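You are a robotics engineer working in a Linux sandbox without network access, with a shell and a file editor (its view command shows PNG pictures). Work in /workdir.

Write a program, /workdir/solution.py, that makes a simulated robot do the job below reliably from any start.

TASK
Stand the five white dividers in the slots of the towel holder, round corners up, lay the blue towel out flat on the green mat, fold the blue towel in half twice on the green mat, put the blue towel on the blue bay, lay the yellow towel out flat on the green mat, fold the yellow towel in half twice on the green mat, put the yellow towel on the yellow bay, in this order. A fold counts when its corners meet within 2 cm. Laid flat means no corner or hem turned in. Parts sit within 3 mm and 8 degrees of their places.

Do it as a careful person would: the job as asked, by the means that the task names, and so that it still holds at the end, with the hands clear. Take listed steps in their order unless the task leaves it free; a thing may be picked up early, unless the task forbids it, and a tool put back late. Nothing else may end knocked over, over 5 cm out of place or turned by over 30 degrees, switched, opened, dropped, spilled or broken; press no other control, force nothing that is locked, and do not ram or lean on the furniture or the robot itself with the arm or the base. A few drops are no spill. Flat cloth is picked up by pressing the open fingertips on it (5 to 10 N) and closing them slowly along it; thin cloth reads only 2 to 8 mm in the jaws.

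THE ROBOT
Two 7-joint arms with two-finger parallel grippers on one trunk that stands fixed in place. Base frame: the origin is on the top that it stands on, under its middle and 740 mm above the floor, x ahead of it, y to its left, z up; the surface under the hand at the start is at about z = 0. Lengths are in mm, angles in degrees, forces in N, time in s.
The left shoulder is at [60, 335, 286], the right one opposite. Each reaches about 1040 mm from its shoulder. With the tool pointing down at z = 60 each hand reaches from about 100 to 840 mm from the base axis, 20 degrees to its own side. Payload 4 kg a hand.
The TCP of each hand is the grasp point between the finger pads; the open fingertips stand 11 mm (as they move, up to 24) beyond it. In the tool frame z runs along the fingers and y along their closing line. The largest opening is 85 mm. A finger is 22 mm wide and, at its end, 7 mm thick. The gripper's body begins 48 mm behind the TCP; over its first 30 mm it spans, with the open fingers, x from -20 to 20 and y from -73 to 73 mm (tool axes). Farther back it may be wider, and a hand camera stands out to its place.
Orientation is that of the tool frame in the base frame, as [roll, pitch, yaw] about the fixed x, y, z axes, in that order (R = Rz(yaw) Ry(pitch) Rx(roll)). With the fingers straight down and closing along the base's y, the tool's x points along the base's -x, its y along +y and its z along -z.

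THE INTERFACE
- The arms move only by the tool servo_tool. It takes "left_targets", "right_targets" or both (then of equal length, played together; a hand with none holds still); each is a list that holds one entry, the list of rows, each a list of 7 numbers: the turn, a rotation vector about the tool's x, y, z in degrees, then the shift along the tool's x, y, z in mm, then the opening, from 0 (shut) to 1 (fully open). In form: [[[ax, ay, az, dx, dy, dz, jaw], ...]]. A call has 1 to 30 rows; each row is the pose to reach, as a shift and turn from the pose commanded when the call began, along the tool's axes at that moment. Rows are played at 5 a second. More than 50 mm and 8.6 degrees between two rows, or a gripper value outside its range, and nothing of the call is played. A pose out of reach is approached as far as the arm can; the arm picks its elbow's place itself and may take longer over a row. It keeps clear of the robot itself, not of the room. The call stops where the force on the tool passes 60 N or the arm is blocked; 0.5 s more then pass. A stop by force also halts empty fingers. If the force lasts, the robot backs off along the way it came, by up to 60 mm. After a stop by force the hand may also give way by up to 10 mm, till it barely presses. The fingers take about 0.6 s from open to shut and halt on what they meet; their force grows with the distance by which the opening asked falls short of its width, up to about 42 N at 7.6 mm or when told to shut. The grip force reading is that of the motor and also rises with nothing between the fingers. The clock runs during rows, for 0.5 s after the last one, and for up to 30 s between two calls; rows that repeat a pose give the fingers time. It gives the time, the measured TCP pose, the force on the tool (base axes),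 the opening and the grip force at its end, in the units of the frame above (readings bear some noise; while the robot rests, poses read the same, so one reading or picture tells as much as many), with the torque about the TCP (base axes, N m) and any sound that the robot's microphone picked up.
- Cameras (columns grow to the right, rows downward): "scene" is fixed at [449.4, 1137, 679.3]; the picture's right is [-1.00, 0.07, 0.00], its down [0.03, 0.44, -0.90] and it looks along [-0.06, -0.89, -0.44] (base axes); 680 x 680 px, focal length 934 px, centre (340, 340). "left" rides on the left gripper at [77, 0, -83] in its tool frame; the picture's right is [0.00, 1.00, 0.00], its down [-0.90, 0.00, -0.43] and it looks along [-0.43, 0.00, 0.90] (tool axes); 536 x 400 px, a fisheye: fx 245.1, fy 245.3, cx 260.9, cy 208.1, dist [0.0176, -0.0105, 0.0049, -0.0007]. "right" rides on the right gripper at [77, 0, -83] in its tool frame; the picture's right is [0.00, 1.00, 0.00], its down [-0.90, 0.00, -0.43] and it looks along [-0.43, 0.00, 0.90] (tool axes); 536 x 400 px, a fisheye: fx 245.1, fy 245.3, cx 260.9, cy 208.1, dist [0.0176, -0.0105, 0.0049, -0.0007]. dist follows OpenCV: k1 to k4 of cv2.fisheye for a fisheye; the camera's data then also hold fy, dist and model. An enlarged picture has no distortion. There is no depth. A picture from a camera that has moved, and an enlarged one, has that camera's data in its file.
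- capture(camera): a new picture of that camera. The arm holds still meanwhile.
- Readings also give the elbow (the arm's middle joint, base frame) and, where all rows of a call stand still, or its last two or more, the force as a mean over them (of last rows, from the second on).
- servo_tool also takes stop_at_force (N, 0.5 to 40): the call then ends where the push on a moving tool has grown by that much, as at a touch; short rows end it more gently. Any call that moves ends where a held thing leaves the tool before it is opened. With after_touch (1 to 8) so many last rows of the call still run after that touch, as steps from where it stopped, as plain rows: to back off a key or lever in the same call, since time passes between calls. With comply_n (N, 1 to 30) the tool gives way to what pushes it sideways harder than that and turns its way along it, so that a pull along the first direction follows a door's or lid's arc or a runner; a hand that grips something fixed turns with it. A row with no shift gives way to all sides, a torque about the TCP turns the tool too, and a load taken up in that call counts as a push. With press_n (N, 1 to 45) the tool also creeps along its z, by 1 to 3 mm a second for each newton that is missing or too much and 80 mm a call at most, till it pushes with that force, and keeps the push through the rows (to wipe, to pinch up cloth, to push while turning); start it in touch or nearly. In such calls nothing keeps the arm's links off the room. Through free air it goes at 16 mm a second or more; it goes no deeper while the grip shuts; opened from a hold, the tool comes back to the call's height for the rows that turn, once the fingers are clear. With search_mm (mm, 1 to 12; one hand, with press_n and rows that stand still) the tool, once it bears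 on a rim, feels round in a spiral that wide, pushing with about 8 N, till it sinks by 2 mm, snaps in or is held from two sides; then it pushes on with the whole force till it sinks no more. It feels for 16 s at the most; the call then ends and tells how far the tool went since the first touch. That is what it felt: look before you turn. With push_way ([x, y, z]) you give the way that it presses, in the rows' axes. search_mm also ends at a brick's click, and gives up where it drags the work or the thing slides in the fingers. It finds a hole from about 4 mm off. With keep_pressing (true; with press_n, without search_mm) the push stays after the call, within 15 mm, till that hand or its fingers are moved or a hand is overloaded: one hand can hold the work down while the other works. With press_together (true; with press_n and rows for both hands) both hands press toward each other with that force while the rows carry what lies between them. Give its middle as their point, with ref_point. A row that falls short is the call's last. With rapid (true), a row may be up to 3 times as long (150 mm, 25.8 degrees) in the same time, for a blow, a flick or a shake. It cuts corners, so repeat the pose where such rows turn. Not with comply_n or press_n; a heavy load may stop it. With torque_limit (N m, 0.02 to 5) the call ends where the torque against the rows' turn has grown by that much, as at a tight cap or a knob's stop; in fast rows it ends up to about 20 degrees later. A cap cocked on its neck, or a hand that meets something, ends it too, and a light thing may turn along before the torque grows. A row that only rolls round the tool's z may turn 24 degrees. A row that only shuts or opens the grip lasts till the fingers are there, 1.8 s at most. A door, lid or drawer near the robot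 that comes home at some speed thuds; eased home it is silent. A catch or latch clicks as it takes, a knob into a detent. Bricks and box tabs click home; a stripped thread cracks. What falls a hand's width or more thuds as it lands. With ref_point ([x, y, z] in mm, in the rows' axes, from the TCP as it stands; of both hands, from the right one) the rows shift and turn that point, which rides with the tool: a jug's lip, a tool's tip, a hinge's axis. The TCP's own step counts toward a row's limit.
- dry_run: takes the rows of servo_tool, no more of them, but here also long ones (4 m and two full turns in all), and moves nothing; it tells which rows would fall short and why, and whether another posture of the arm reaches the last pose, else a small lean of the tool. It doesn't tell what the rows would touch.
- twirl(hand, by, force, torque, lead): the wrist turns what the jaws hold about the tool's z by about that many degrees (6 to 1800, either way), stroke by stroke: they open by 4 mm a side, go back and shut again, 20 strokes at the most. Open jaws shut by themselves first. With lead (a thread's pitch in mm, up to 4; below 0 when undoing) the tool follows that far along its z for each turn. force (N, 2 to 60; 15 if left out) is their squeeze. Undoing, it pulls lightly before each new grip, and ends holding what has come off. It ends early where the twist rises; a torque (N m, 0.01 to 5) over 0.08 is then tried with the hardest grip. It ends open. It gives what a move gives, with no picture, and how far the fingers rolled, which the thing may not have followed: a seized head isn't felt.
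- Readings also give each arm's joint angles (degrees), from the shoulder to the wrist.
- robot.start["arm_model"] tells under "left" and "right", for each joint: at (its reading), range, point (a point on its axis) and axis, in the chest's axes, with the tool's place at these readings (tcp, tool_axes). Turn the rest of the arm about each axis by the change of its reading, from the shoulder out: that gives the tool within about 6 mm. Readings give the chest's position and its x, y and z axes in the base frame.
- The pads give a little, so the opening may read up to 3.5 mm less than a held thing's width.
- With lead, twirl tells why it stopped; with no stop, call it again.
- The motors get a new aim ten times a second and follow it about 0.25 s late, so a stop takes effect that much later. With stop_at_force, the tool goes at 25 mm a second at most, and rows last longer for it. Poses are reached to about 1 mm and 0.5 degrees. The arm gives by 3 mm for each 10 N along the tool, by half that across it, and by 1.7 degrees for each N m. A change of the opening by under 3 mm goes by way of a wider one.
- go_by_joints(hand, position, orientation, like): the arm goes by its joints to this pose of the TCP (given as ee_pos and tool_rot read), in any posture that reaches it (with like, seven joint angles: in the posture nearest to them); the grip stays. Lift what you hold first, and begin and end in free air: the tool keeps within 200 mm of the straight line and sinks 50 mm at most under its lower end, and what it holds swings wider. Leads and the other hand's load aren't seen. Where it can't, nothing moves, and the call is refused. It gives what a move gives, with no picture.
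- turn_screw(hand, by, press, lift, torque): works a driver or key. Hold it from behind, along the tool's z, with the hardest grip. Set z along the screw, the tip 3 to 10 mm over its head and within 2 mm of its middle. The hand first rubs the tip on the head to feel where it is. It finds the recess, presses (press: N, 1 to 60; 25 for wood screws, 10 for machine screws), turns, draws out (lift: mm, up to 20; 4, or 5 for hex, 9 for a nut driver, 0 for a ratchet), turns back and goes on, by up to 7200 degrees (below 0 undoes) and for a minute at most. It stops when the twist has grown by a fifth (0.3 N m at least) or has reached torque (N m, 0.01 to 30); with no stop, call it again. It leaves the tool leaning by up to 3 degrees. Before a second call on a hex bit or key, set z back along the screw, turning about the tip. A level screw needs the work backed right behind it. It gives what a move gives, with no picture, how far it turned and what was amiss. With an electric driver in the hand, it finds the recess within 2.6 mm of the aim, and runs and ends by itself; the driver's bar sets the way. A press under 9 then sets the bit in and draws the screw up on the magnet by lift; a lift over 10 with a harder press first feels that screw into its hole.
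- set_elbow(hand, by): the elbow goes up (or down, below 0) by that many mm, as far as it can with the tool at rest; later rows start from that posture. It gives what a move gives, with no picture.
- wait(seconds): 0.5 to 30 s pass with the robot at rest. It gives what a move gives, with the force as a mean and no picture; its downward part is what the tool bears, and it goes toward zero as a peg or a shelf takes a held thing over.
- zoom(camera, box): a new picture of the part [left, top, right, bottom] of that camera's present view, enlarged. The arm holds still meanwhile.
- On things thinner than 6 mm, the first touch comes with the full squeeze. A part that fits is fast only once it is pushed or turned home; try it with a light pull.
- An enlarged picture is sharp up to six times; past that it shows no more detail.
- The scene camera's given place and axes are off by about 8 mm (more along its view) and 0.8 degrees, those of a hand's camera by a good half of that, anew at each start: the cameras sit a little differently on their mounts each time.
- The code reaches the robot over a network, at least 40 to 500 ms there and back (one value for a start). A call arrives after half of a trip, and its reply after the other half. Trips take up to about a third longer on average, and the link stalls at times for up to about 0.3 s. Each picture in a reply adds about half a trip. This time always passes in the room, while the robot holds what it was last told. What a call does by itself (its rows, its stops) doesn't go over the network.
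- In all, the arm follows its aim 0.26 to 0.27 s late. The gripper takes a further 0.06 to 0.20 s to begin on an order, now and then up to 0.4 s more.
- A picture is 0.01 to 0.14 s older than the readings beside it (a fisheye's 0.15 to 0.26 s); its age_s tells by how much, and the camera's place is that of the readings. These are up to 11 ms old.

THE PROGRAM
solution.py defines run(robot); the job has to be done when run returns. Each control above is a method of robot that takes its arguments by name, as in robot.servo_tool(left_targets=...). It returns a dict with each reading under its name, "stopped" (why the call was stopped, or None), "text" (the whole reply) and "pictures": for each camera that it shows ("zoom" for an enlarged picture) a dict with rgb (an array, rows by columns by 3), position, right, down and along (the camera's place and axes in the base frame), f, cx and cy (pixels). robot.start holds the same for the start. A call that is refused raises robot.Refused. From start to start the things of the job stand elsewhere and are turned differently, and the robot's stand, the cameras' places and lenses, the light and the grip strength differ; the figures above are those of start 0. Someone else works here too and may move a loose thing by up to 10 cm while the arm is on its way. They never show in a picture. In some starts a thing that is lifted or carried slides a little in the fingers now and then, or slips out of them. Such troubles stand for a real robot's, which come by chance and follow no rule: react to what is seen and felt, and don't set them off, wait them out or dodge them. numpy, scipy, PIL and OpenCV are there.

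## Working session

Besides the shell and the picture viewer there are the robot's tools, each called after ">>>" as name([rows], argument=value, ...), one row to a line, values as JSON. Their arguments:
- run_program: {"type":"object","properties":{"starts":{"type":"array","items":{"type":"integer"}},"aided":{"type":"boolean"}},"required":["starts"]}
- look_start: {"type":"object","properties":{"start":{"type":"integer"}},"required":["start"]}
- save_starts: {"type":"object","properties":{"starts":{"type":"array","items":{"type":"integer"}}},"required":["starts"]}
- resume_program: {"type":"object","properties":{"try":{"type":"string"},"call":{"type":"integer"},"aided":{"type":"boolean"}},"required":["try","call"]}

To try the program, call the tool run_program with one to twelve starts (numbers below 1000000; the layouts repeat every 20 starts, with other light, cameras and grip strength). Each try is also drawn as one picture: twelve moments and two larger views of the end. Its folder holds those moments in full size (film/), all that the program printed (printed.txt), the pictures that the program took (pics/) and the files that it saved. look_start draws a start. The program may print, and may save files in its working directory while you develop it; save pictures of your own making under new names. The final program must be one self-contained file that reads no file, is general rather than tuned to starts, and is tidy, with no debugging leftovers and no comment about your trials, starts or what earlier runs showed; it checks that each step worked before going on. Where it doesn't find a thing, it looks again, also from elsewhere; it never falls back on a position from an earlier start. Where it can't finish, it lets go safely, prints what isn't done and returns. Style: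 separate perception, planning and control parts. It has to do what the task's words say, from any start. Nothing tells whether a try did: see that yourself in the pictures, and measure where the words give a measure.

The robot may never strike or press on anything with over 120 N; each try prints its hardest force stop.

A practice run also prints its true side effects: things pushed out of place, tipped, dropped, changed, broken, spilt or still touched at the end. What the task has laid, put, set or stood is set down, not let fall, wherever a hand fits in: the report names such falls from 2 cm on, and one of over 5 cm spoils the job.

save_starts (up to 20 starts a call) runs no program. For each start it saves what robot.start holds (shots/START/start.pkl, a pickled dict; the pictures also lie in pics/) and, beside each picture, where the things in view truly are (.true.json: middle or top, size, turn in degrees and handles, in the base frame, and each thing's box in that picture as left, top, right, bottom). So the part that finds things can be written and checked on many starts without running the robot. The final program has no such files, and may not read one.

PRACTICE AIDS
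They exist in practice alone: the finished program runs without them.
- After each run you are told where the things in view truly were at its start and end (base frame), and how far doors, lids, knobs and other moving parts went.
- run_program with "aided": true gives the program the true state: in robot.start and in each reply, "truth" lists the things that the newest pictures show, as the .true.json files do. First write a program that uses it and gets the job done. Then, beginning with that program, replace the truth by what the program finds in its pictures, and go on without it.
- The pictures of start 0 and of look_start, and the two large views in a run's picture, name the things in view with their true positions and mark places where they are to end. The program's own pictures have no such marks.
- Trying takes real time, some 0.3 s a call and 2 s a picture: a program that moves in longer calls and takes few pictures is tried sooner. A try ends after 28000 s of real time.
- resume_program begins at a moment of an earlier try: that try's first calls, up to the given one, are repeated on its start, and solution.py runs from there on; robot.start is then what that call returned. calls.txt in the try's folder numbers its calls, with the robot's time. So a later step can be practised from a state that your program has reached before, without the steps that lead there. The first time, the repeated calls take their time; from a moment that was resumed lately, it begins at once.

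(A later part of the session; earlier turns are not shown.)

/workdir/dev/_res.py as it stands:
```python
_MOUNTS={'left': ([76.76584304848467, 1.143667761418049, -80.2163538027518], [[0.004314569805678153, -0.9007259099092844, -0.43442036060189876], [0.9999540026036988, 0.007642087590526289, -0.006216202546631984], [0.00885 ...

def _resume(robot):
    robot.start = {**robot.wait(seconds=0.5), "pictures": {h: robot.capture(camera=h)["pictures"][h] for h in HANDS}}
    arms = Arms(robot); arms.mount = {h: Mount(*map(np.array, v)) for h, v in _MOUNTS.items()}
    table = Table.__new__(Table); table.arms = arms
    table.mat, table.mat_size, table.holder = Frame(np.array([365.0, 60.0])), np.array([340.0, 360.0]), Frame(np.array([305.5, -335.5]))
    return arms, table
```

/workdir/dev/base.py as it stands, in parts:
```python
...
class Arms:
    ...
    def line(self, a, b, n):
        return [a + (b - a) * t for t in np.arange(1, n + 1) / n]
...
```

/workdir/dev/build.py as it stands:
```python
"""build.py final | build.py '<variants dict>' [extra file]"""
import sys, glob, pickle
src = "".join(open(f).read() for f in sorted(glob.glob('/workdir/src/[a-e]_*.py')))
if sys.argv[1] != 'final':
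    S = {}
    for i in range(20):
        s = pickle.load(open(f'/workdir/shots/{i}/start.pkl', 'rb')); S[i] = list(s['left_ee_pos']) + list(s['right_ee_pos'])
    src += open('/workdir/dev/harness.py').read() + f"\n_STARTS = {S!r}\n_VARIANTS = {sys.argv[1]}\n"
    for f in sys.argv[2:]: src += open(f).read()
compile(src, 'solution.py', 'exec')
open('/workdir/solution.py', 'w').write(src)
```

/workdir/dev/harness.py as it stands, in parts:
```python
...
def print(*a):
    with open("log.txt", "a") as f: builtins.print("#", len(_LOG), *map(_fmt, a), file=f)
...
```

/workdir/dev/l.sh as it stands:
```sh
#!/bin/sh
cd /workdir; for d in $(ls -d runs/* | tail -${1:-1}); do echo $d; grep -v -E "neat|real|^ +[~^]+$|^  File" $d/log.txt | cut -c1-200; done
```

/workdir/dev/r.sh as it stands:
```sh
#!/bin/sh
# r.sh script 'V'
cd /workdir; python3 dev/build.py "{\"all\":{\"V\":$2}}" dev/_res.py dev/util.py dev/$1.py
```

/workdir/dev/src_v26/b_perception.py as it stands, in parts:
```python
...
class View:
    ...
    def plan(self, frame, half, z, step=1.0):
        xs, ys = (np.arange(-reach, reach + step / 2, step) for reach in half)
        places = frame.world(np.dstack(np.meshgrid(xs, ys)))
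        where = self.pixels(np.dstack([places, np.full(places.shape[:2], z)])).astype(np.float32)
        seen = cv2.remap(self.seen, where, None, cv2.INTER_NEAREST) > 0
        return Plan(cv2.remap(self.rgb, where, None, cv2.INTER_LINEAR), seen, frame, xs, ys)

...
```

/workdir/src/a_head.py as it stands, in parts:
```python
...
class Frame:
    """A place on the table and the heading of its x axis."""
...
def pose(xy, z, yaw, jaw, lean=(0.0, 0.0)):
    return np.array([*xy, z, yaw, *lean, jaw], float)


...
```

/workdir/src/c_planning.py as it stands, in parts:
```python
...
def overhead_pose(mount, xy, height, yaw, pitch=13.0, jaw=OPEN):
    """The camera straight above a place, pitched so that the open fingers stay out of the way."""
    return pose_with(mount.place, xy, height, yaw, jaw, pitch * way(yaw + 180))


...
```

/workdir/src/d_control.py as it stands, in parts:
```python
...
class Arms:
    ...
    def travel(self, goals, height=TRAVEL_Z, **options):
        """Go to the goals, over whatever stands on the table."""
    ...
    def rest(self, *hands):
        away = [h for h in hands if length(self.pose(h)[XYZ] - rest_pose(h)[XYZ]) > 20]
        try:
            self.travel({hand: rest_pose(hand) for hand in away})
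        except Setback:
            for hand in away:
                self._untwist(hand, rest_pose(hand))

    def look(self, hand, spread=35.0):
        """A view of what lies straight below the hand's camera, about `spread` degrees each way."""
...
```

```bash
cd /workdir; cat > dev/x_room.py <<'E'
def _custom_run(robot):
    arms, table = _resume(robot); arms.rest("left")
    ims = []
    for xy, pitch in (((250, -60), 25), ((260, -400), 25)):
        arms.travel({"right": overhead_pose(arms.mount["right"], xy, 330, 0.0 if 0 else -270.0, 0)})
        q = arms.pose("right"); print(q)
        v = arms.look("right", 46.0); p = v.plan(Frame(np.array([180.0, xy[1]])), (260, 260), 0.0)
        im = np.ascontiguousarray(p.rgb.clip(0, 255).astype(np.uint8)[..., ::-1])
        for x in range(0, 400, 100): cv2.line(im, (x + 80, 0), (x + 80, 520), (0, 0, 255)); cv2.putText(im, str(x), (x + 82, 15), 0, 0.5, (0, 0, 255))
        for y in range(-600, 200, 100): r = y - xy[1] + 260; cv2.line(im, (0, r), (520, r), (0, 0, 255)); cv2.putText(im, str(y), (2, r - 2), 0, 0.5, (0, 0, 255))
        ims.append(im)
    sc = cv2.resize(robot.capture(camera="scene")["pictures"]["scene"]["rgb"][..., ::-1], (521, 521))
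    cv2.imwrite("room.jpg", np.hstack(ims + [sc]))
E
sh dev/r.sh x_room '{}'
```

```text
(no output)
```

>>> resume_program(try="050_start13", call=111, aided=true)

```text
start 13: the program ran to its end; ended at 310 s after 12 calls; force stops 0; side effects: none; picture: runs/069_start13/film.png
truly, at the start (base frame, mm): white divider middle [625.0, -400.0, 44.0], turned 14.0 degrees; white divider middle [615.0, -359.0, 44.0], turned 14.0 degrees; white divider middle [604.0, -319.0, 44.0], turned 14.0 degrees; white divider middle [594.0, -278.0, 44.0], turned 14.0 degrees; white divider middle [583.0, -237.0, 44.0], turned 14.0 degrees; blue towel middle [281.0, 348.0, 23.0], its own corners [[221.0, 386.0, 3.0], [297.0, 330.0, 4.0], [364.0, 234.0, 12.0], [226.0, 411.0, 38.0]], 27% lying open; green mat top [365.0, 60.0, 0.0], turned -90.0 degrees; blue bay top [305.0, -237.0, 12.0], turned -90.0 degrees; yellow towel middle [481.0, 348.0, 23.0], its own corners [[421.0, 386.0, 3.0], [497.0, 330.0, 4.0], [566.0, 236.0, 12.0], [426.0, 409.0, 37.0]], 27% lying open; yellow bay top [305.0, -433.0, 12.0], turned -90.0 degrees; divider stand middle [604.0, -319.0, 9.0], turned 14.0 degrees; wooden towel holder middle [315.0, -335.0, 13.0], turned -90.0 degrees
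truly, at the end (base frame, mm): white divider middle [625.0, -400.0, 44.0], turned 14.0 degrees; white divider middle [615.0, -359.0, 44.0], turned 14.0 degrees; white divider middle [604.0, -319.0, 44.0], turned 14.0 degrees; white divider middle [594.0, -278.0, 44.0], turned 14.0 degrees; white divider middle [583.0, -237.0, 44.0], turned 14.0 degrees; blue towel middle [455.0, -12.0, 13.0], its own corners [[519.0, -73.0, 3.0], [518.0, -73.0, 21.0], [521.0, -74.0, 14.0], [519.0, -80.0, 9.0]], 27% lying open; green mat top [365.0, 60.0, 0.0], turned -90.0 degrees; blue bay top [305.0, -237.0, 12.0], turned -90.0 degrees; yellow towel middle [481.0, 348.0, 23.0], its own corners [[421.0, 386.0, 3.0], [497.0, 330.0, 4.0], [566.0, 236.0, 12.0], [426.0, 409.0, 37.0]], 27% lying open; yellow bay top [305.0, -433.0, 12.0], turned -90.0 degrees; wooden towel holder middle [315.0, -335.0, 13.0], turned -90.0 degrees; divider stand middle [604.0, -319.0, 9.0], turned 14.0 degrees
```

```bash
cd /workdir; sh dev/l.sh
```

```text
runs/069_start13
# 0 variant 19 {'V': {}}
# 5 [251.4 15.0 250.0 -270.0 -0.1 -0.1 85.0]
# 9 [259.1 -323.2 249.9 -269.9 -0.1 0.1 85.0]
```

View /workdir/runs/069_start13/room.jpg

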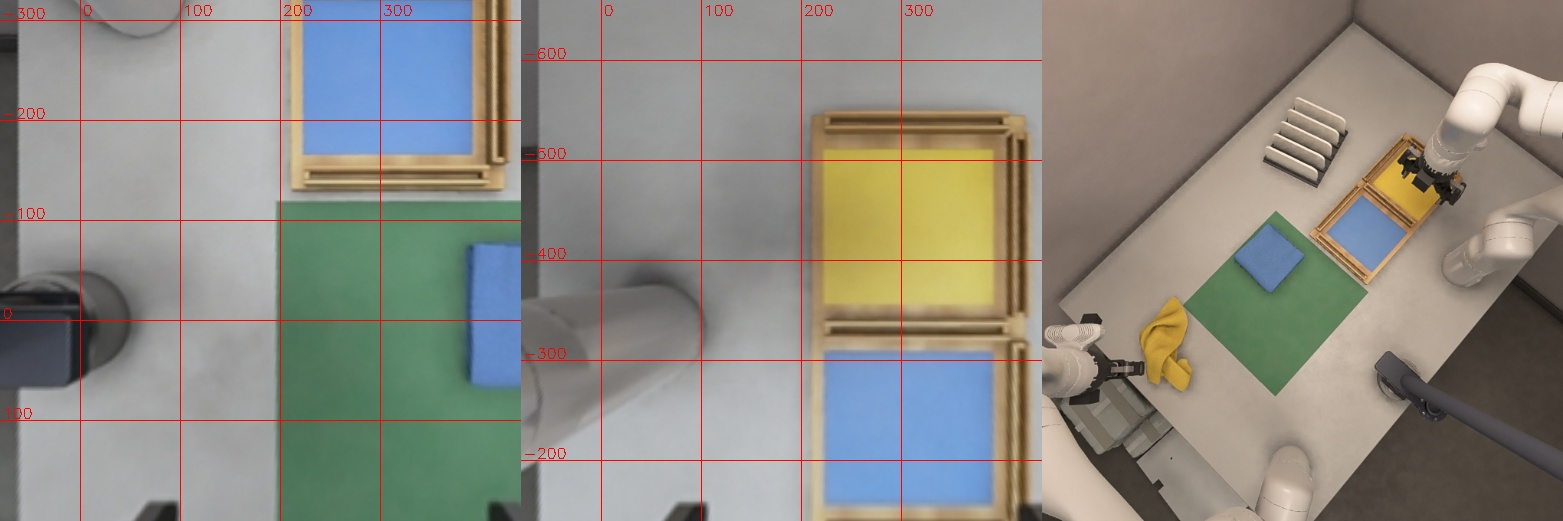

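```bash
cd /workdir && cat src/a_head.py && sed -n 323,700p src/e_job.py
```

```text
"""Stand five dividers in the towel holder, then spread, fold and put away two towels.

Parts: geometry, perception (pictures to places), planning (places to hand paths), control (paths
to the robot) and the job that ties them together. Lengths are in mm, angles in degrees, forces in N.
"""
from contextlib import suppress
from dataclasses import dataclass
from itertools import permutations

import cv2
import numpy as np
from scipy import ndimage
from scipy.optimize import least_squares
from scipy.signal import find_peaks
from scipy.spatial.transform import Rotation
from scipy.stats import siegelslopes

# The robot.
HANDS = ("left", "right")
SIDE = {"left": 1, "right": -1}
SHOULDER = {hand: np.array([60.0, 335.0 * side, 286.0]) for hand, side in SIDE.items()}
TOOL_DOWN = np.diag([-1.0, 1.0, -1.0])
WRIST_TO_TCP = 310.0
WRIST_NEAREST = 250.0
WRIST_RANGE = 166.0
OPEN = 85.0
FINGER_THICKNESS = 7.0
TRAVEL_Z = 190.0

# The sizes of the things.
DIVIDER_LENGTH, DIVIDER_HEIGHT, DIVIDER_THICKNESS, DIVIDER_RADIUS = 160.0, 75.0, 6.0, 16.0
STAND_FLOOR, STAND_PITCH = 6.0, 42.0
HOLDER_FLOOR, HOLDER_RAIL = 12.0, 26.0
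TOWEL_SIDE, LAYER, PRESSED_LAYER = 278.0, 6.0, 2.7

# The holder in its own frame: x runs from its open front to its back, y from yellow to blue.
BAYS = {"blue": (0.0, 98.0), "yellow": (0.0, -98.0)}
BAY_PAINT = np.array([164.0, 150.0])
BOARD_MIDDLE, BOARD_SIZE = np.array([10.0, 0.0]), np.array([208.0, 412.0])
SLOTS = ((7.0, -196.0, 0.0), (103.0, -98.0, 90.0), (7.0, 0.0, 0.0),
         (103.0, 98.0, 90.0), (7.0, 196.0, 0.0))


class Setback(Exception):
    """A step did not work out; the caller may try again."""


# ---------------------------------------------------------------------------------------------
# Geometry
# ---------------------------------------------------------------------------------------------

def length(vector):
    return np.linalg.norm(vector, axis=-1)


def unit(vector):
    return vector / (length(vector)[..., None] + 1e-9)


def way(angle):
    return np.array([np.cos(np.radians(angle)), np.sin(np.radians(angle))])


def heading(vector):
    return np.degrees(np.arctan2(vector[1], vector[0]))


def nearest_angle(angle, to, period=360.0):
    return to + (angle - to + period / 2) % period - period / 2


def box_distance(points, size):
    """Signed distance of points from the rim of a box about the origin, negative inside."""
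    return (np.abs(points) - np.asarray(size) / 2).max(axis=-1)


@dataclass
class Frame:
    """A place on the table and the heading of its x axis."""
    origin: np.ndarray
    angle: float = 0.0

    @property
    def axes(self):
        return np.array([way(self.angle), way(self.angle + 90)])

    def world(self, points):
        return self.origin + np.asarray(points, float) @ self.axes

    def local(self, points):
        return (np.asarray(points, float) - self.origin) @ self.axes.T

    def child(self, x, y, angle=0.0):
        return Frame(self.world([x, y]), self.angle + angle)


def off_board(places, holder):
    """How far places lie outside the holder's board."""
    return box_distance(holder.local(places) - BOARD_MIDDLE, BOARD_SIZE)


# A hand's pose is an array that can be interpolated: the TCP, the yaw about the vertical (not
# wrapped, as the wrist has end stops), the lean of the fingers as a level vector, the opening.
XY, XYZ, Z, YAW, LEAN, JAW = slice(0, 2), slice(0, 3), 2, 3, slice(4, 6), 6


def pose(xy, z, yaw, jaw, lean=(0.0, 0.0)):
    return np.array([*xy, z, yaw, *lean, jaw], float)


def altered(q, shift=(0.0, 0.0), rise=0.0, jaw=None):
    return pose(q[XY] + shift, q[Z] + rise, q[YAW], q[JAW] if jaw is None else jaw, q[LEAN])


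def swing(lean):
    return Rotation.from_rotvec([lean[1], -lean[0], 0.0], degrees=True).as_matrix()


def tool_axes(q):
    return swing(q[LEAN]) @ Rotation.from_euler("z", q[YAW], degrees=True).as_matrix() @ TOOL_DOWN


def pose_from_axes(tcp, axes, yaw_near, jaw):
    fingers = axes[:, 2]
    lean = np.degrees(np.arctan2(length(fingers[:2]), -fingers[2])) * way(heading(fingers))
    yaw = heading((swing(lean).T @ axes @ TOOL_DOWN)[:, 0])
    return pose(tcp[:2], tcp[2], nearest_angle(yaw, yaw_near), jaw, lean)


def pose_with(tool_point, xy, z, yaw, jaw, lean=(0.0, 0.0)):
    """The pose that brings a point given in the tool's frame to a place."""
    q = pose(xy, z, yaw, jaw, lean)
    q[XYZ] -= tool_axes(q) @ tool_point
    return q


def tip_reach(jaw):
    """How far the fingertips stand beyond the TCP; they swing on links of 57 mm."""
    return np.sqrt(57.0 ** 2 - (jaw / 2 - 6.0) ** 2) - 32.8


class Towel:
    """Spreads one towel on the mat, folds it twice and lays it in its bay."""

    def __init__(self, arms, table, colour):
        self.arms, self.table, self.colour = arms, table, colour
        self.place = None
        self.folds = 0
        self.tugs = 0
        self.skews = []
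        self.hung_from = None
        self.laid = False
        self.carried = False

    @property
    def work(self):
        return self.table.mat.child(10.0, 0.0)

    def finish(self):
        """Look, then take the step that the towel's state calls for, until it lies in its bay."""
        steps = (self._fold_once, self._fold_again, self._put_away)
        for _ in range(ROUNDS):
            try:
                if self.carried:
                    self._fetch_back()
                cloth = self._survey()
                on_mat = box_distance(self.table.mat.local(cloth.points), self.table.mat_size).max() < 12 * self.folds
                if not (cloth.is_neat(self.folds, self.work.angle) and (on_mat or self.folds == 2)):
                    self._spread(cloth)
                elif not self.folds and self._wrong_face_up(cloth):
                    self._turn_over(cloth)
                else:
                    steps[self.folds](cloth)
                    self.folds, self.tugs, self.skews = self.folds + 1, 0, []
                    if self.folds == len(steps):
                        return
            except Setback as setback:
                print(f"{self.colour} towel: {setback}")
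                self._let_go()
        raise Setback(f"the {self.colour} towel could not be finished")

    def _outline(self, view):
        return find_cloth(view, self.colour, (1 + self.folds) * LAYER, self.table.holder)

    def _survey(self):
        """The towel's whole outline, seen from straight above."""
        arms, hand = self.arms, "left"
        height, spread = ((430.0, 30.0), (370.0, 28.0), (310.0, 25.0))[self.folds]
        arms.rest("right")
        cloth = None
        for yaw, extra in ((180.0, 0.0), (180.0, 50.0), (120.0, 100.0), (230.0, 100.0)):
            if self.place is None:
                self.place = self.table.search(hand, self._outline, f"{self.colour} towel").middle
            view = arms.look_from(hand, self.place, height + extra, self.work.angle + yaw, spread + extra / 12)
            cloth = self._outline(view)
            self.place = cloth.middle if cloth else None
            if cloth and not cloth.hidden.any() and length(cloth.middle - view.eye[:2]) < 80:
                break
        if not cloth:
            raise Setback(f"the {self.colour} towel is not in view")
        return cloth

    def _pinch(self, holds, pinch):
        paths = together({hand: pinch_path(hold, pinch) for hand, hold in holds.items()})
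        self.arms.travel({hand: altered(q, rise=40) for hand, q in paths[0].items()}, height=130.0)
        self.arms.move(paths[:2], step=12.0)
        self.arms.move(paths, press_n=pinch.press)
        print("pinch", [self.arms.opening(h) for h in holds])
        if min(map(self.arms.opening, holds)) < pinch.least_opening:
            self.arms.move(together({h: release_path(hold, pinch.depth, 0.0) for h, hold in holds.items()}), step=5.0)
            raise Setback("the pinch missed a layer")

    def _let_go(self):
        """Open the hands, after trailing down on the mat whatever one of them holds aloft."""
        arms = self.arms
        with suppress(Setback):
            aloft = [h for h in HANDS if arms.holds(h) and arms.pose(h)[Z] > 70]
            if len(aloft) == 1:
                arms.rest(*(h for h in HANDS if h not in aloft))
            if aloft:
                now = {h: arms.pose(h) for h in aloft}
                shift = self.work.origin - np.mean([q[XY] for q in now.values()], axis=0)
                onward = shift + 110 * way(self.work.angle)
                arms.travel({h: altered(q, shift) for h, q in now.items()}, height=240.0, step=25.0)
                arms.move([{h: altered(q, onward, 50 - q[Z]) for h, q in now.items()}], step=20.0)
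        with suppress(Setback):
            arms.move([{h: altered(arms.pose(h), rise=8, jaw=45.0) for h in HANDS if arms.jaw[h] < 20}] * 2)

    def _spread(self, cloth):
        """One step toward a flat towel."""
        doubled = self.laid and cloth.area < 0.65 * TOWEL_SIDE ** 2
        self.folds, self.tugs, self.laid, self.skews = 0, self.tugs + 1, False, []
        holder, tangled = self.table.holder, doubled or self.tugs > 4
        corners = [c for c in cloth.corners() if c.doubt < 2.7 and has_room(c, holder)]
        if self.hung_from is not None:
            corners = trailing_corners(cloth, self.hung_from, holder)
        edge, self.hung_from = free_edge(cloth, self.work.angle, holder), None
        if tangled or not (edge or corners):
            self._shake_out("left", cloth.middle)
            self.tugs = 0
        elif edge:
            self._lay_flat(edge)
            self.laid = True
        else:
            self._free_an_edge(cloth, corners[0])

    def _shake_out(self, hand, place):
        """Lift the towel by a pleat of its top layer, so that folds drop out and corners trail."""
        arms = self.arms
        low = pose(place, tip_reach(50.0), 110.0 * SIDE[hand], 50.0)
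        arms.travel({hand: altered(low, rise=110)}, height=130.0)
        arms.go(hand, low, step=6.0, stop_at_force=3.0)
        top = arms.pose(hand)[Z] - low[Z]
        jaws = np.r_[np.full(3, 50.0), np.linspace(50.0, 0.0, 12), 0.0]
        arms.go(hand, *[pose(place, top + tip_reach(jaw), low[YAW], jaw) for jaw in jaws], press_n=6.0)
        if not arms.holds(hand):
            raise Setback("the pinch caught no cloth")
        self._hang_and_trail(hand, place)
        self._let_go()

    def _hang_and_trail(self, hand, middle):
        """Let the towel hang from one hand, then trail it down on the mat as a kite."""
        arms, track = self.arms, self.work.child(0.0, -20.0, 22.0 if hand == "left" else -5.0)
        here, clear = arms.pose(hand), TOWEL_SIDE * np.sqrt(2) + 60
        yaw = track.angle + 90 * SIDE[hand]
        start = pose(track.world([-160, 0]), clear, yaw, 0.0)
        aloft = (here[XY], clear + 50) if self.carried else ((here[XY] + track.origin) / 2, clear + 10)
        arms.go(hand, altered(here, rise=40), pose((here[XY] + middle) / 2, 230.0, here[YAW], 0.0),
                pose(*aloft, here[YAW], 0.0), *[start] * 5, step=30.0)
        self.place, self.carried = track.world([50, 0]), False
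        arms.go(hand, pose(track.world([-130, 0]), clear - 65, yaw, 0.0),
                pose(track.world([245, 0]), 35.0, yaw, 0.0), step=25.0)
        self.hung_from = arms.pose(hand)[XY]

    def _free_an_edge(self, cloth, corner):
        """Hung from a corner and a point beside the opposite one, the towel lets one edge trail."""
        arms = self.arms
        yaw = hold_on("left", corner, 90.0, 360.0).yaw
        close_up = self._outline(arms.look_from("left", corner.origin, 235.0, yaw))
        same = [c for c in (close_up.corners() if close_up else []) if length(c.origin - corner.origin) < 25]
        if not same:
            raise Setback("the corner is not where it was")
        self._pinch({"left": hold_on("left", same[0], yaw, 360.0)}, CORNER_PINCH)
        self._hang_and_trail("left", cloth.middle)
        kite = self._outline(arms.look_from("right", self.work.world([-30, -70]), 320.0, self.work.angle - 160))
        if not kite:
            raise Setback("the trailed towel is not in view")
        if length(kite.points - arms.pose("left")[XY]).max() < TOWEL_SIDE:
            raise Setback("it hangs doubled")
        rim = rim_beside_tail(kite, arms.pose("left")[XY])
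        self.hung_from = None
        self._pinch({"right": hold_on("right", rim, -180.0)}, CORNER_PINCH)
        track = self.work.child(17.0, 20.0, 28.0)
        yaws = self._yaws_across(track)
        width = self._hang_taut(track, yaws, -60)
        arms.move([abreast(track, x, z, width, yaws) for x, z in (*TRAIL, (112, 34))], step=20.0)
        self.place = track.world([60, -30])
        self._let_go()

    def _yaws_across(self, track):
        """The hands' yaws once the line between them has been turned across a track."""
        left, right = map(self.arms.pose, HANDS)
        turn = nearest_angle(track.angle + 90 - heading(left - right), 0.0)
        return {"left": left[YAW] + turn, "right": right[YAW] + turn}

    def _hang_taut(self, track, yaws, x):
        """Lift what both hands hold and draw it taut; returns the distance between the hands."""
        arms = self.arms
        now = {h: arms.pose(h) for h in HANDS}
        edge = now["left"][XY] - now["right"][XY]
        lying = Frame(now["right"][XY] + edge / 2, heading(edge) - 90)
        slack = max(length(edge) - 20, 202.0)
        arms.move([{h: altered(q, rise=25) for h, q in now.items()},
                   abreast(lying, 0, 200, slack, {h: q[YAW] for h, q in now.items()}),
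                   *[abreast(track, x, 340, slack, yaws)] * 3], step=25.0)
        arms.move([abreast(track, x, 340, slack + 70, yaws)], step=2.0, stop_at_force=2.0)
        print("width", length(arms.pose("left")[XY] - arms.pose("right")[XY]))
        return length(arms.pose("left")[XY] - arms.pose("right")[XY]) - 3

    def _lay_flat(self, corners):
        """Take up an edge by its corners and trail the towel down on the mat."""
        arms, work = self.arms, self.work
        ahead = heading(corners["left"].origin - corners["right"].origin) - 90
        self._pinch({h: hold_on(h, corners[h], ahead + 200 * SIDE[h]) for h in HANDS}, CORNER_PINCH)
        square = {h: nearest_angle(work.angle + 90, yaw, 180.0) for h, yaw in self._yaws_across(work).items()}
        yaws = {h: square[h] + 15 * SIDE[h] for h in HANDS}
        width = self._hang_taut(work, yaws, -60)
        ends = {}
        for hand in HANDS:
            corner = work.world(np.array([1, SIDE[hand]]) * TOWEL_SIDE / 2)
            goal = Hold(corner, heading(work.origin - corner), square[hand] + 45 * SIDE[hand])
            ends[hand] = laying_path(goal, (TOWEL_SIDE - width) / np.sqrt(2), 0) + smoothing_path(goal, 1)
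        arms.move([abreast(work, x, z, width, yaws) for x, z in TRAIL], step=20.0)
        arms.move(together(ends), step=8.0)
        self.place = work.origin

    def _wrong_face_up(self, cloth):
        """The weave skews to one side, by the face that is up; only one face folds evenly."""
        self.skews = [cloth.skew(self.work.angle) - 3.5, *(-skew for skew in self.skews)]
        return sum(self.skews) < 3.0 - len(self.skews) and len(self.skews) < 5

    def _turn_over(self, cloth):
        quad = cloth.quad(self.work.angle)
        self._lay_flat({"left": quad_corner(quad, 3), "right": quad_corner(quad, 0)})

    def _fold(self, holds, goals, pinch, laid):
        """Pinch edges, carry them over to their goals and lay them down."""
        arms = self.arms
        self._pinch(holds, pinch)
        ends = {h: laying_path(goal, laid, pinch.layers) for h, goal in goals.items()}
        arms.move(together({h: arc(arms.pose(h), end[0]) for h, end in ends.items()}))
        arms.move(together(ends), step=7.0)

    def _fold_once(self, cloth):
        """Both hands carry the near corners over to the far ones."""
        quad = cloth.quad(self.work.angle)
        far = Frame(quad[1:3].mean(axis=0), heading(quad[2] - quad[1]) - 90)
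        holds, goals = {}, {}
        for hand, near in (("left", 3), ("right", 0)):
            side = SIDE[hand]
            holds[hand] = hold_on(hand, quad_corner(quad, near), 45.0 * side)
            goal = far.child(BEYOND[hand], side * FOLD_WIDTH / 2 - FOLD_SHIFT, -135 * side)
            goals[hand] = hold_on(hand, goal, holds[hand].yaw + 90 * side)
        self._fold(holds, goals, FOLD_PINCH, CORNER_LAID)
        if SKIM_FOLD:
            self.arms.move(together({h: smoothing_path(goal, 2) for h, goal in goals.items()}), step=8.0)
        self.lower = quad
        self.place = (far.origin + cloth.middle) / 2

    def _fold_again(self, cloth):
        """The left hand carries the strip's left end over to the right end of its lower layer."""
        quad = cloth.quad(self.work.angle)
        self.place = (quad[0] + quad[1] + 2 * cloth.middle) / 4
        if length(quad[1:3] - self.lower[1:3]).max() < 30:
            quad = self.lower
        start = quad[2] + END_BIAS * unit(quad[3] - quad[2])
        end = quad[1] + (END_BIAS - END_AHEAD) * unit(quad[0] - quad[1])
        hold = hold_on("left", Frame(start, heading(end - start)), 180.0)
        self._fold({"left": hold}, {"left": Hold(end, hold.inward + 180, hold.yaw)}, END_PINCH, END_LAID)

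    def _put_away(self, cloth):
        """Carry the folded towel by all layers of its open side and trail it into its bay."""
        arms, hand, depth = self.arms, "right", STACK_PINCH.depth
        arms.rest("left")
        if not self.table.holder_stayed(self._look_at_bay()):
            with suppress(Setback):
                self.table.find_holder()
        box, size = bounding_box(cloth.points, self.work.angle + 90)
        hold = hold_on(hand, box.child(-size[0] / 2, STACK_BIAS), -180.0)
        self._pinch({hand: hold}, STACK_PINCH)
        self.carried = True
        hang = size[0] - depth + 25
        arms.go(hand, hold.finger_at(1, depth + 10, 55, 0.0, STACK_PINCH.lean), hold.finger_at(1, hang, hang, 0.0),
                hold.finger_at(1, hang, hang + 105, 0.0), step=15.0)
        bay = self.table.holder.child(*BAYS[self.colour])
        goal = Hold(bay.world([-74.0, STACK_BIAS]), bay.angle, hold.yaw + nearest_angle(bay.angle - hold.inward, -90.0))
        arms.go(hand, *[goal.finger_at(1, 140, hang + 105, 0.0)] * 3, step=25.0)
        arms.go(hand, goal.finger_at(1, 140, HOLDER_FLOOR + hang, 0.0), step=18.0)
        trail = ((140, hang - 15), (110, hang - 40), (depth, 30))
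        arms.go(hand, *[goal.finger_at(1, inward, HOLDER_FLOOR + z, 0.0) for inward, z in trail], step=9.0)
        arms.go(hand, *release_path(goal, depth, HOLDER_FLOOR), step=5.0)
        if find_overhang(self._look_at_bay(), self.colour, self.table.holder) is not None:
            raise Setback("it does not lie within its bay")
        arms.look_from(hand, bay.world([-70, -40]), 230.0, bay.angle - 180, 24.0)

    def _look_at_bay(self):
        holder = self.table.holder
        return self.arms.look_from("right", holder.world(BAYS[self.colour]), 380.0, holder.angle - 180)

    def _fetch_back(self):
        """Bring a towel that has slipped on its way, or lies badly in its bay, back to the mat."""
        self.folds = 0
        self.arms.rest("left")
        holder = self.table.holder
        bay = holder.world(BAYS[self.colour])
        for lookout in ((self.place + bay) / 2, self.work.origin):
            place = find_overhang(self.arms.look_from("right", lookout, 450.0, -180.0), self.colour, holder)
            if place is not None:
                break
        self._shake_out("right", bay if place is None else place)


def run(robot):
    arms = Arms(robot)
    to_do = ["stand the dividers in the holder", *(f"fold the {colour} towel and put it on its bay" for colour in COLOURS)]
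    try:
        table = Table(arms)
        dividers = Dividers(arms, table)
        for slot in SLOTS[:FILL]:
            dividers.fill(slot)
        to_do.pop(0)
        for colour in COLOURS:
            Towel(arms, table, colour).finish()
            to_do.pop(0)
    except (Setback, robot.Refused) as reason:
        print(f"Stopping: {reason}. Not done: {'; '.join(to_do)}.")
    arms.rest(*HANDS)
COLOURS = ("blue", "yellow")
ROUNDS = 25
FILL = 5
TRIES = 14
```

```bash
cd /workdir && cat src/c_planning.py
```

```text
# ---------------------------------------------------------------------------------------------
# Planning
# ---------------------------------------------------------------------------------------------

DIVIDER_HELD = 72.0      # from the TCP down to the lower edge of a freshly gripped divider
DIVIDER_JAW = 26.0       # fits between the dividers in their stand
SHALLOW = 21.0           # how much higher the hand is when it holds a divider by its very edge
OFF_MIDDLE = 52.0        # where the left hand holds a divider, to leave room for the right one


@dataclass
class Pinch:
    """How to take up an edge: how deep, how hard to press and how far the fingers lean at most."""
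    layers: int
    depth: float
    press: float
    lean: float
    least_opening: float


CORNER_PINCH = Pinch(1, 42.0, 8.0, 5.0, 1.0)
FOLD_PINCH = Pinch(1, 42.0, 8.0, 5.0, 1.0)
END_PINCH = Pinch(2, 46.0, 8.0, 10.0, 4.5)
STACK_PINCH = Pinch(4, 70.0, 7.0, 20.0, 12.0)
CORNER_LAID = 42.0
BEYOND = {'left': 5.0, 'right': 15.0}
LAY_LEAN, LAY_RISE = 25.0, 12.0
FOLD_SHIFT = 10.0
FOLD_WIDTH = 278.0
END_LAID = 38.0
END_BIAS = 58.0
END_AHEAD = 4.0
STACK_BIAS = -18.0
ARC = 0.38
SKIM, SKIM_FOLD = 1.5, 1
TRAIL = (*[(-180, 310)] * 5, (-120, 245), (78, 72))


def yaw_for(hand, xy, yaw, wanted, period=180.0):
    """Among the yaws that repeat with this period, the nearest to `wanted` that the wrist allows."""
    middle = heading(xy - SHOULDER[hand][:2]) + 180.0 * SIDE[hand]
    options = nearest_angle(yaw, middle, period) + period * np.array([-1, 0, 1])
    best = min(options, key=lambda y: (max(abs(y - middle), WRIST_RANGE), abs(y - wanted)))
    return np.clip(best, middle - WRIST_RANGE, middle + WRIST_RANGE)


def within_reach(hand, q):
    """Lean the hand about its fingertips where the wrist would come too near its shoulder."""
    tip = np.array([0.0, 0.0, tip_reach(q[JAW])])
    place = q[XYZ] + tool_axes(q) @ tip
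    toward = unit(SHOULDER[hand][:2] - q[XY])
    for _ in range(6):
        wrist = q[XYZ] - WRIST_TO_TCP * tool_axes(q)[:, 2]
        lack = WRIST_NEAREST - length(wrist - SHOULDER[hand])
        if lack < 0.5:
            break
        lean = q[LEAN] + toward * np.degrees(lack / WRIST_TO_TCP)
        q = pose_with(tip, place[:2], place[2], q[YAW], q[JAW], lean)
    return q


def rows_through(start, waypoints, step):
    """Rows that lead the hands together through waypoints, each a dict of hand to pose."""
    rows, here = [], dict(start)
    for waypoint in waypoints:
        there = {**here, **waypoint}
        count = 1
        for hand in there:
            change = there[hand] - here[hand]
            turn = np.hypot(change[YAW], length(change[LEAN]))
            turn += 0.4 * min(abs(change[YAW]), length(change[LEAN]))
            count = max(count, length(change[XYZ]) / step, turn / 7.6, abs(change[JAW]) / 12.0)
        for share in np.linspace(0.0, 1.0, int(np.ceil(count)) + 1)[1:]:
            rows.append({h: here[h] + (there[h] - here[h]) * share for h in there})
        here = there
    return rows


def together(paths):
    """Waypoints from equally long lists of poses, one list for each hand."""
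    return [dict(zip(paths, poses)) for poses in zip(*paths.values())]


def rest_pose(hand):
    return pose(SHOULDER[hand][:2] + [400.0, 50.0 * SIDE[hand]], 270.0, 135.0 * SIDE[hand], OPEN)


def overhead_pose(mount, xy, height, yaw, pitch=13.0, jaw=OPEN):
    """The camera straight above a place, pitched so that the open fingers stay out of the way."""
    return pose_with(mount.place, xy, height, yaw, jaw, pitch * way(yaw + 180))


def calibration_poses(hand, mount, mat):
    """Views of the mat that differ in place, height and yaw."""
    side = SIDE[hand]
    views = ((0, 190, 430, 90, 4), (60, -60, 290, 120, 25), (-40, 20, 440, 180, 10),
             (130, 30, 330, 200, 30), (0, 120, 400, 270, 25), (10, -90, 380, 250, 20))
    return [overhead_pose(mount, mat.origin + [x, y * side], z, yaw * side, pitch)
            for x, y, z, yaw, pitch in views]


def divider_pose(frame, bottom, jaw, tilt=0.0, shift=0.0):
    """The hand on a divider whose +x bottom corner is at this height, that end tilted down."""
    corner = np.array([DIVIDER_LENGTH / 2, 0.0, DIVIDER_HELD])
    return pose_with(corner, frame.world([DIVIDER_LENGTH / 2 + shift, 0.0]), bottom,
                     frame.angle - 180.0, jaw, -tilt * way(frame.angle))


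def righting_path(top, slot):
    """Take a divider by its very edge and use it to push upright the one that leans on it from a slot."""
    edge = np.array([0.0, 0.0, DIVIDER_HELD + SHALLOW - DIVIDER_HEIGHT])
    along, across = slot.local(top.origin)
    tilt = np.arcsin(np.clip((across - STAND_PITCH) / DIVIDER_HEIGHT, 0.0, 0.2))
    steps = ((across, 25, tilt, DIVIDER_JAW), (across, 0, tilt, DIVIDER_JAW), (across + 30 * tilt, 30, tilt, 0),
             (STAND_PITCH, 30, 0, 0), (DIVIDER_THICKNESS + 1, 30, 0, 0), (20, 30, 0, 0), (20, 95, 0, 0))
    return [pose_with(edge, slot.world([along, y]), STAND_FLOOR + DIVIDER_HEIGHT + rise, top.angle - 180.0,
                      jaw, np.degrees(lean) * way(top.angle - 90.0)) for y, rise, lean, jaw in steps]


def plate_pose(plate, yaw, along, gap, jaw):
    """The hand square over a lying divider, its fingertips short of it by a gap."""
    middle = (along * np.cos(np.radians(yaw - plate.angle)), 0.0, tip_reach(max(jaw, DIVIDER_HEIGHT)) + gap)
    return pose_with(middle, plate.origin, plate.z, yaw, jaw, plate.lean)


def handover_pose(hand, place, jaw, back=0.0):
    """The left hand holds a divider across its width, slanted; the right one is at its top edge."""
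    middle = {"left": (-OFF_MIDDLE, 0.0, tip_reach(DIVIDER_HEIGHT) - DIVIDER_THICKNESS / 2 + 1),
              "right": (0.0, 0.0, DIVIDER_HELD - DIVIDER_HEIGHT / 2)}[hand]
    return pose_with(np.add(middle, (0.0, 0.0, back)), place.origin, 170.0, place.angle + 180.0 * SIDE[hand],
                     jaw, 45.0 * way(place.angle - 90.0 * SIDE[hand]))


@dataclass
class Hold:
    """A hand at a point of a towel's edge, its jaws closing along the way into the cloth."""
    edge: np.ndarray
    inward: float
    yaw: float

    def finger_at(self, finger, depth, z, jaw, lean=0.0):
        """The inner (+1) or outer (-1) fingertip this far inside the edge, leaning inward."""
        side = finger * np.sign(way(self.yaw + 90) @ way(self.inward))
        tip = np.array([0.0, side * jaw / 2, tip_reach(jaw)])
        return pose_with(tip, self.edge + depth * way(self.inward), z, self.yaw, jaw,
                         lean * way(self.inward))


def pinch_path(hold, pinch):
    """The inner fingertip rests on the cloth while the outer one slides in under the edge."""
    top, path = pinch.layers * PRESSED_LAYER, []
    for jaw in np.r_[np.ones(4), np.linspace(1.0, 0.0, 15), np.zeros(2)] * min(pinch.depth + 10.0, OPEN):
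        gap = max(jaw, (pinch.layers - 1) * LAYER)
        lean = min(pinch.lean, np.degrees(np.arcsin(top / (gap + FINGER_THICKNESS))))
        path.append(altered(hold.finger_at(1, pinch.depth, top + 2, gap, lean), jaw=jaw))
    return path


def laying_path(hold, depth, layers_below):
    """Lay a held edge down leaning, open, and draw the lower finger out from under it."""
    z = layers_below * LAYER + FINGER_THICKNESS * np.sin(np.radians(LAY_LEAN)) + LAY_RISE
    return [hold.finger_at(-1, inside, z + rise, jaw, LAY_LEAN) for inside, rise, jaw in
            ((depth, 3, 0.0), (depth - 3, 0, 30.0), (depth - 6, 0, 30.0), (-10, 3, 30.0))]


def smoothing_path(hold, layers):
    """Stroke outward just over a laid edge, which takes out the curl that the jaws have left."""
    z = layers * LAYER + SKIM
    return [hold.finger_at(1, inside, z + rise, jaw) for inside, rise, jaw in
            ((15, 30, 30.0), (55, 30, 0.0), (55, 0, 0.0), (50, 0, 0.0), (-12, 0, 0.0), (-12, 25, 0.0))]


def release_path(hold, depth, floor):
    """Open over a folded towel's upright edge and let it sink after the outer finger."""
    return [hold.finger_at(1, depth + inward, floor + z, 50.0)
            for inward, z in ((4, 32), (4, 32), (-30, 38), (-30, 70))]


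def abreast(track, x, z, width, yaws):
    """Both hands, shut, side by side across a track."""
    return {hand: pose(track.world([x, SIDE[hand] * width / 2]), z, yaws[hand], 0.0) for hand in HANDS}


def arc(start, end):
    """The way of an edge that is folded over: low enough not to drag the half that stays."""
    span = length(end[XY] - start[XY])
    shares = (1 - np.cos(np.linspace(0.0, np.pi, 25)[1:])) / 2
    heights = np.abs(np.sin(np.pi * shares)) ** 0.8
    return [altered(start + (end - start) * share, rise=ARC * span * height)
            for share, height in zip(shares, heights)]


def has_room(rim, holder):
    """Whether a hand can pinch at a place of a towel's rim without touching the holder."""
    hand = [(x, y) for x in (-55.0, 10.0, 80.0) for y in (-28.0, 28.0)]
    return off_board(rim.world(hand), holder).min() > 0


def cloth_side(corner, other_end):
    """+1 or -1 by the side the cloth lies on if an edge can run from a corner to a place, else 0."""
    spread = nearest_angle(corner.angle - heading(other_end - corner.origin), 0.0)
    return int(np.sign(spread)) if 10 < abs(spread) < 72 else 0


def free_edge(cloth, ahead, holder):
    """The corners of an edge that lies free from end to end, one for each hand; or None."""
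    edges = []
    for left, right in permutations([c for c in cloth.corners() if has_room(c, holder)], 2):
        edge = Frame(left.origin, heading(right.origin - left.origin))
        span, side = length(right.origin - left.origin), cloth_side(left, right.origin)
        askew = abs(nearest_angle(edge.angle + 90 - ahead, 0.0))
        if askew < 75 and -42 < span - TOWEL_SIDE < 15 and side * cloth_side(right, left.origin) < 0:
            bow = max(abs(edge.local(cloth.rim(left.origin, side * run).origin)[1])
                      for run in range(20, int(span), 20))
            doubt = left.doubt + right.doubt + abs(span - TOWEL_SIDE) / 10 + bow / 4
            if doubt < 11:
                edges.append((doubt + askew / 30 - 1.5 * side, {"left": left, "right": right}))
    return min(edges, key=lambda edge: edge[0])[1] if edges else None


def trailing_corners(cloth, held, holder):
    """The tips of a trailed towel; true corners are those that hung lowest, so they come first."""
    corners = [c for c in cloth.corners() if has_room(c, holder)]
    return sorted(corners, key=lambda c: c.doubt - length(c.origin - held) / 25)


def quad_corner(quad, index):
    """The frame of a quadrangle's corner, facing inward."""
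    sides = unit(quad[[index - 1, (index + 1) % 4]] - quad[index])
    return Frame(quad[index], heading(sides.sum(axis=0)))


def rim_beside_tail(kite, held):
    """A place on the rim well off the diagonal that runs from the held corner to the far one."""
    tail = length(kite.points - held).argmax()
    rim = kite.points.take(tail + np.arange(220), axis=0, mode="wrap")
    aside = -Frame(rim[0], heading(held - rim[0])).local(rim)[:, 1]
    return kite.rim(rim[np.argmax(aside >= min(72.0, aside.max() - 22))])


def hold_on(hand, rim, wanted_yaw, period=180.0):
    return Hold(rim.origin, rim.angle, yaw_for(hand, rim.origin, rim.angle - 90, wanted_yaw, period))
```

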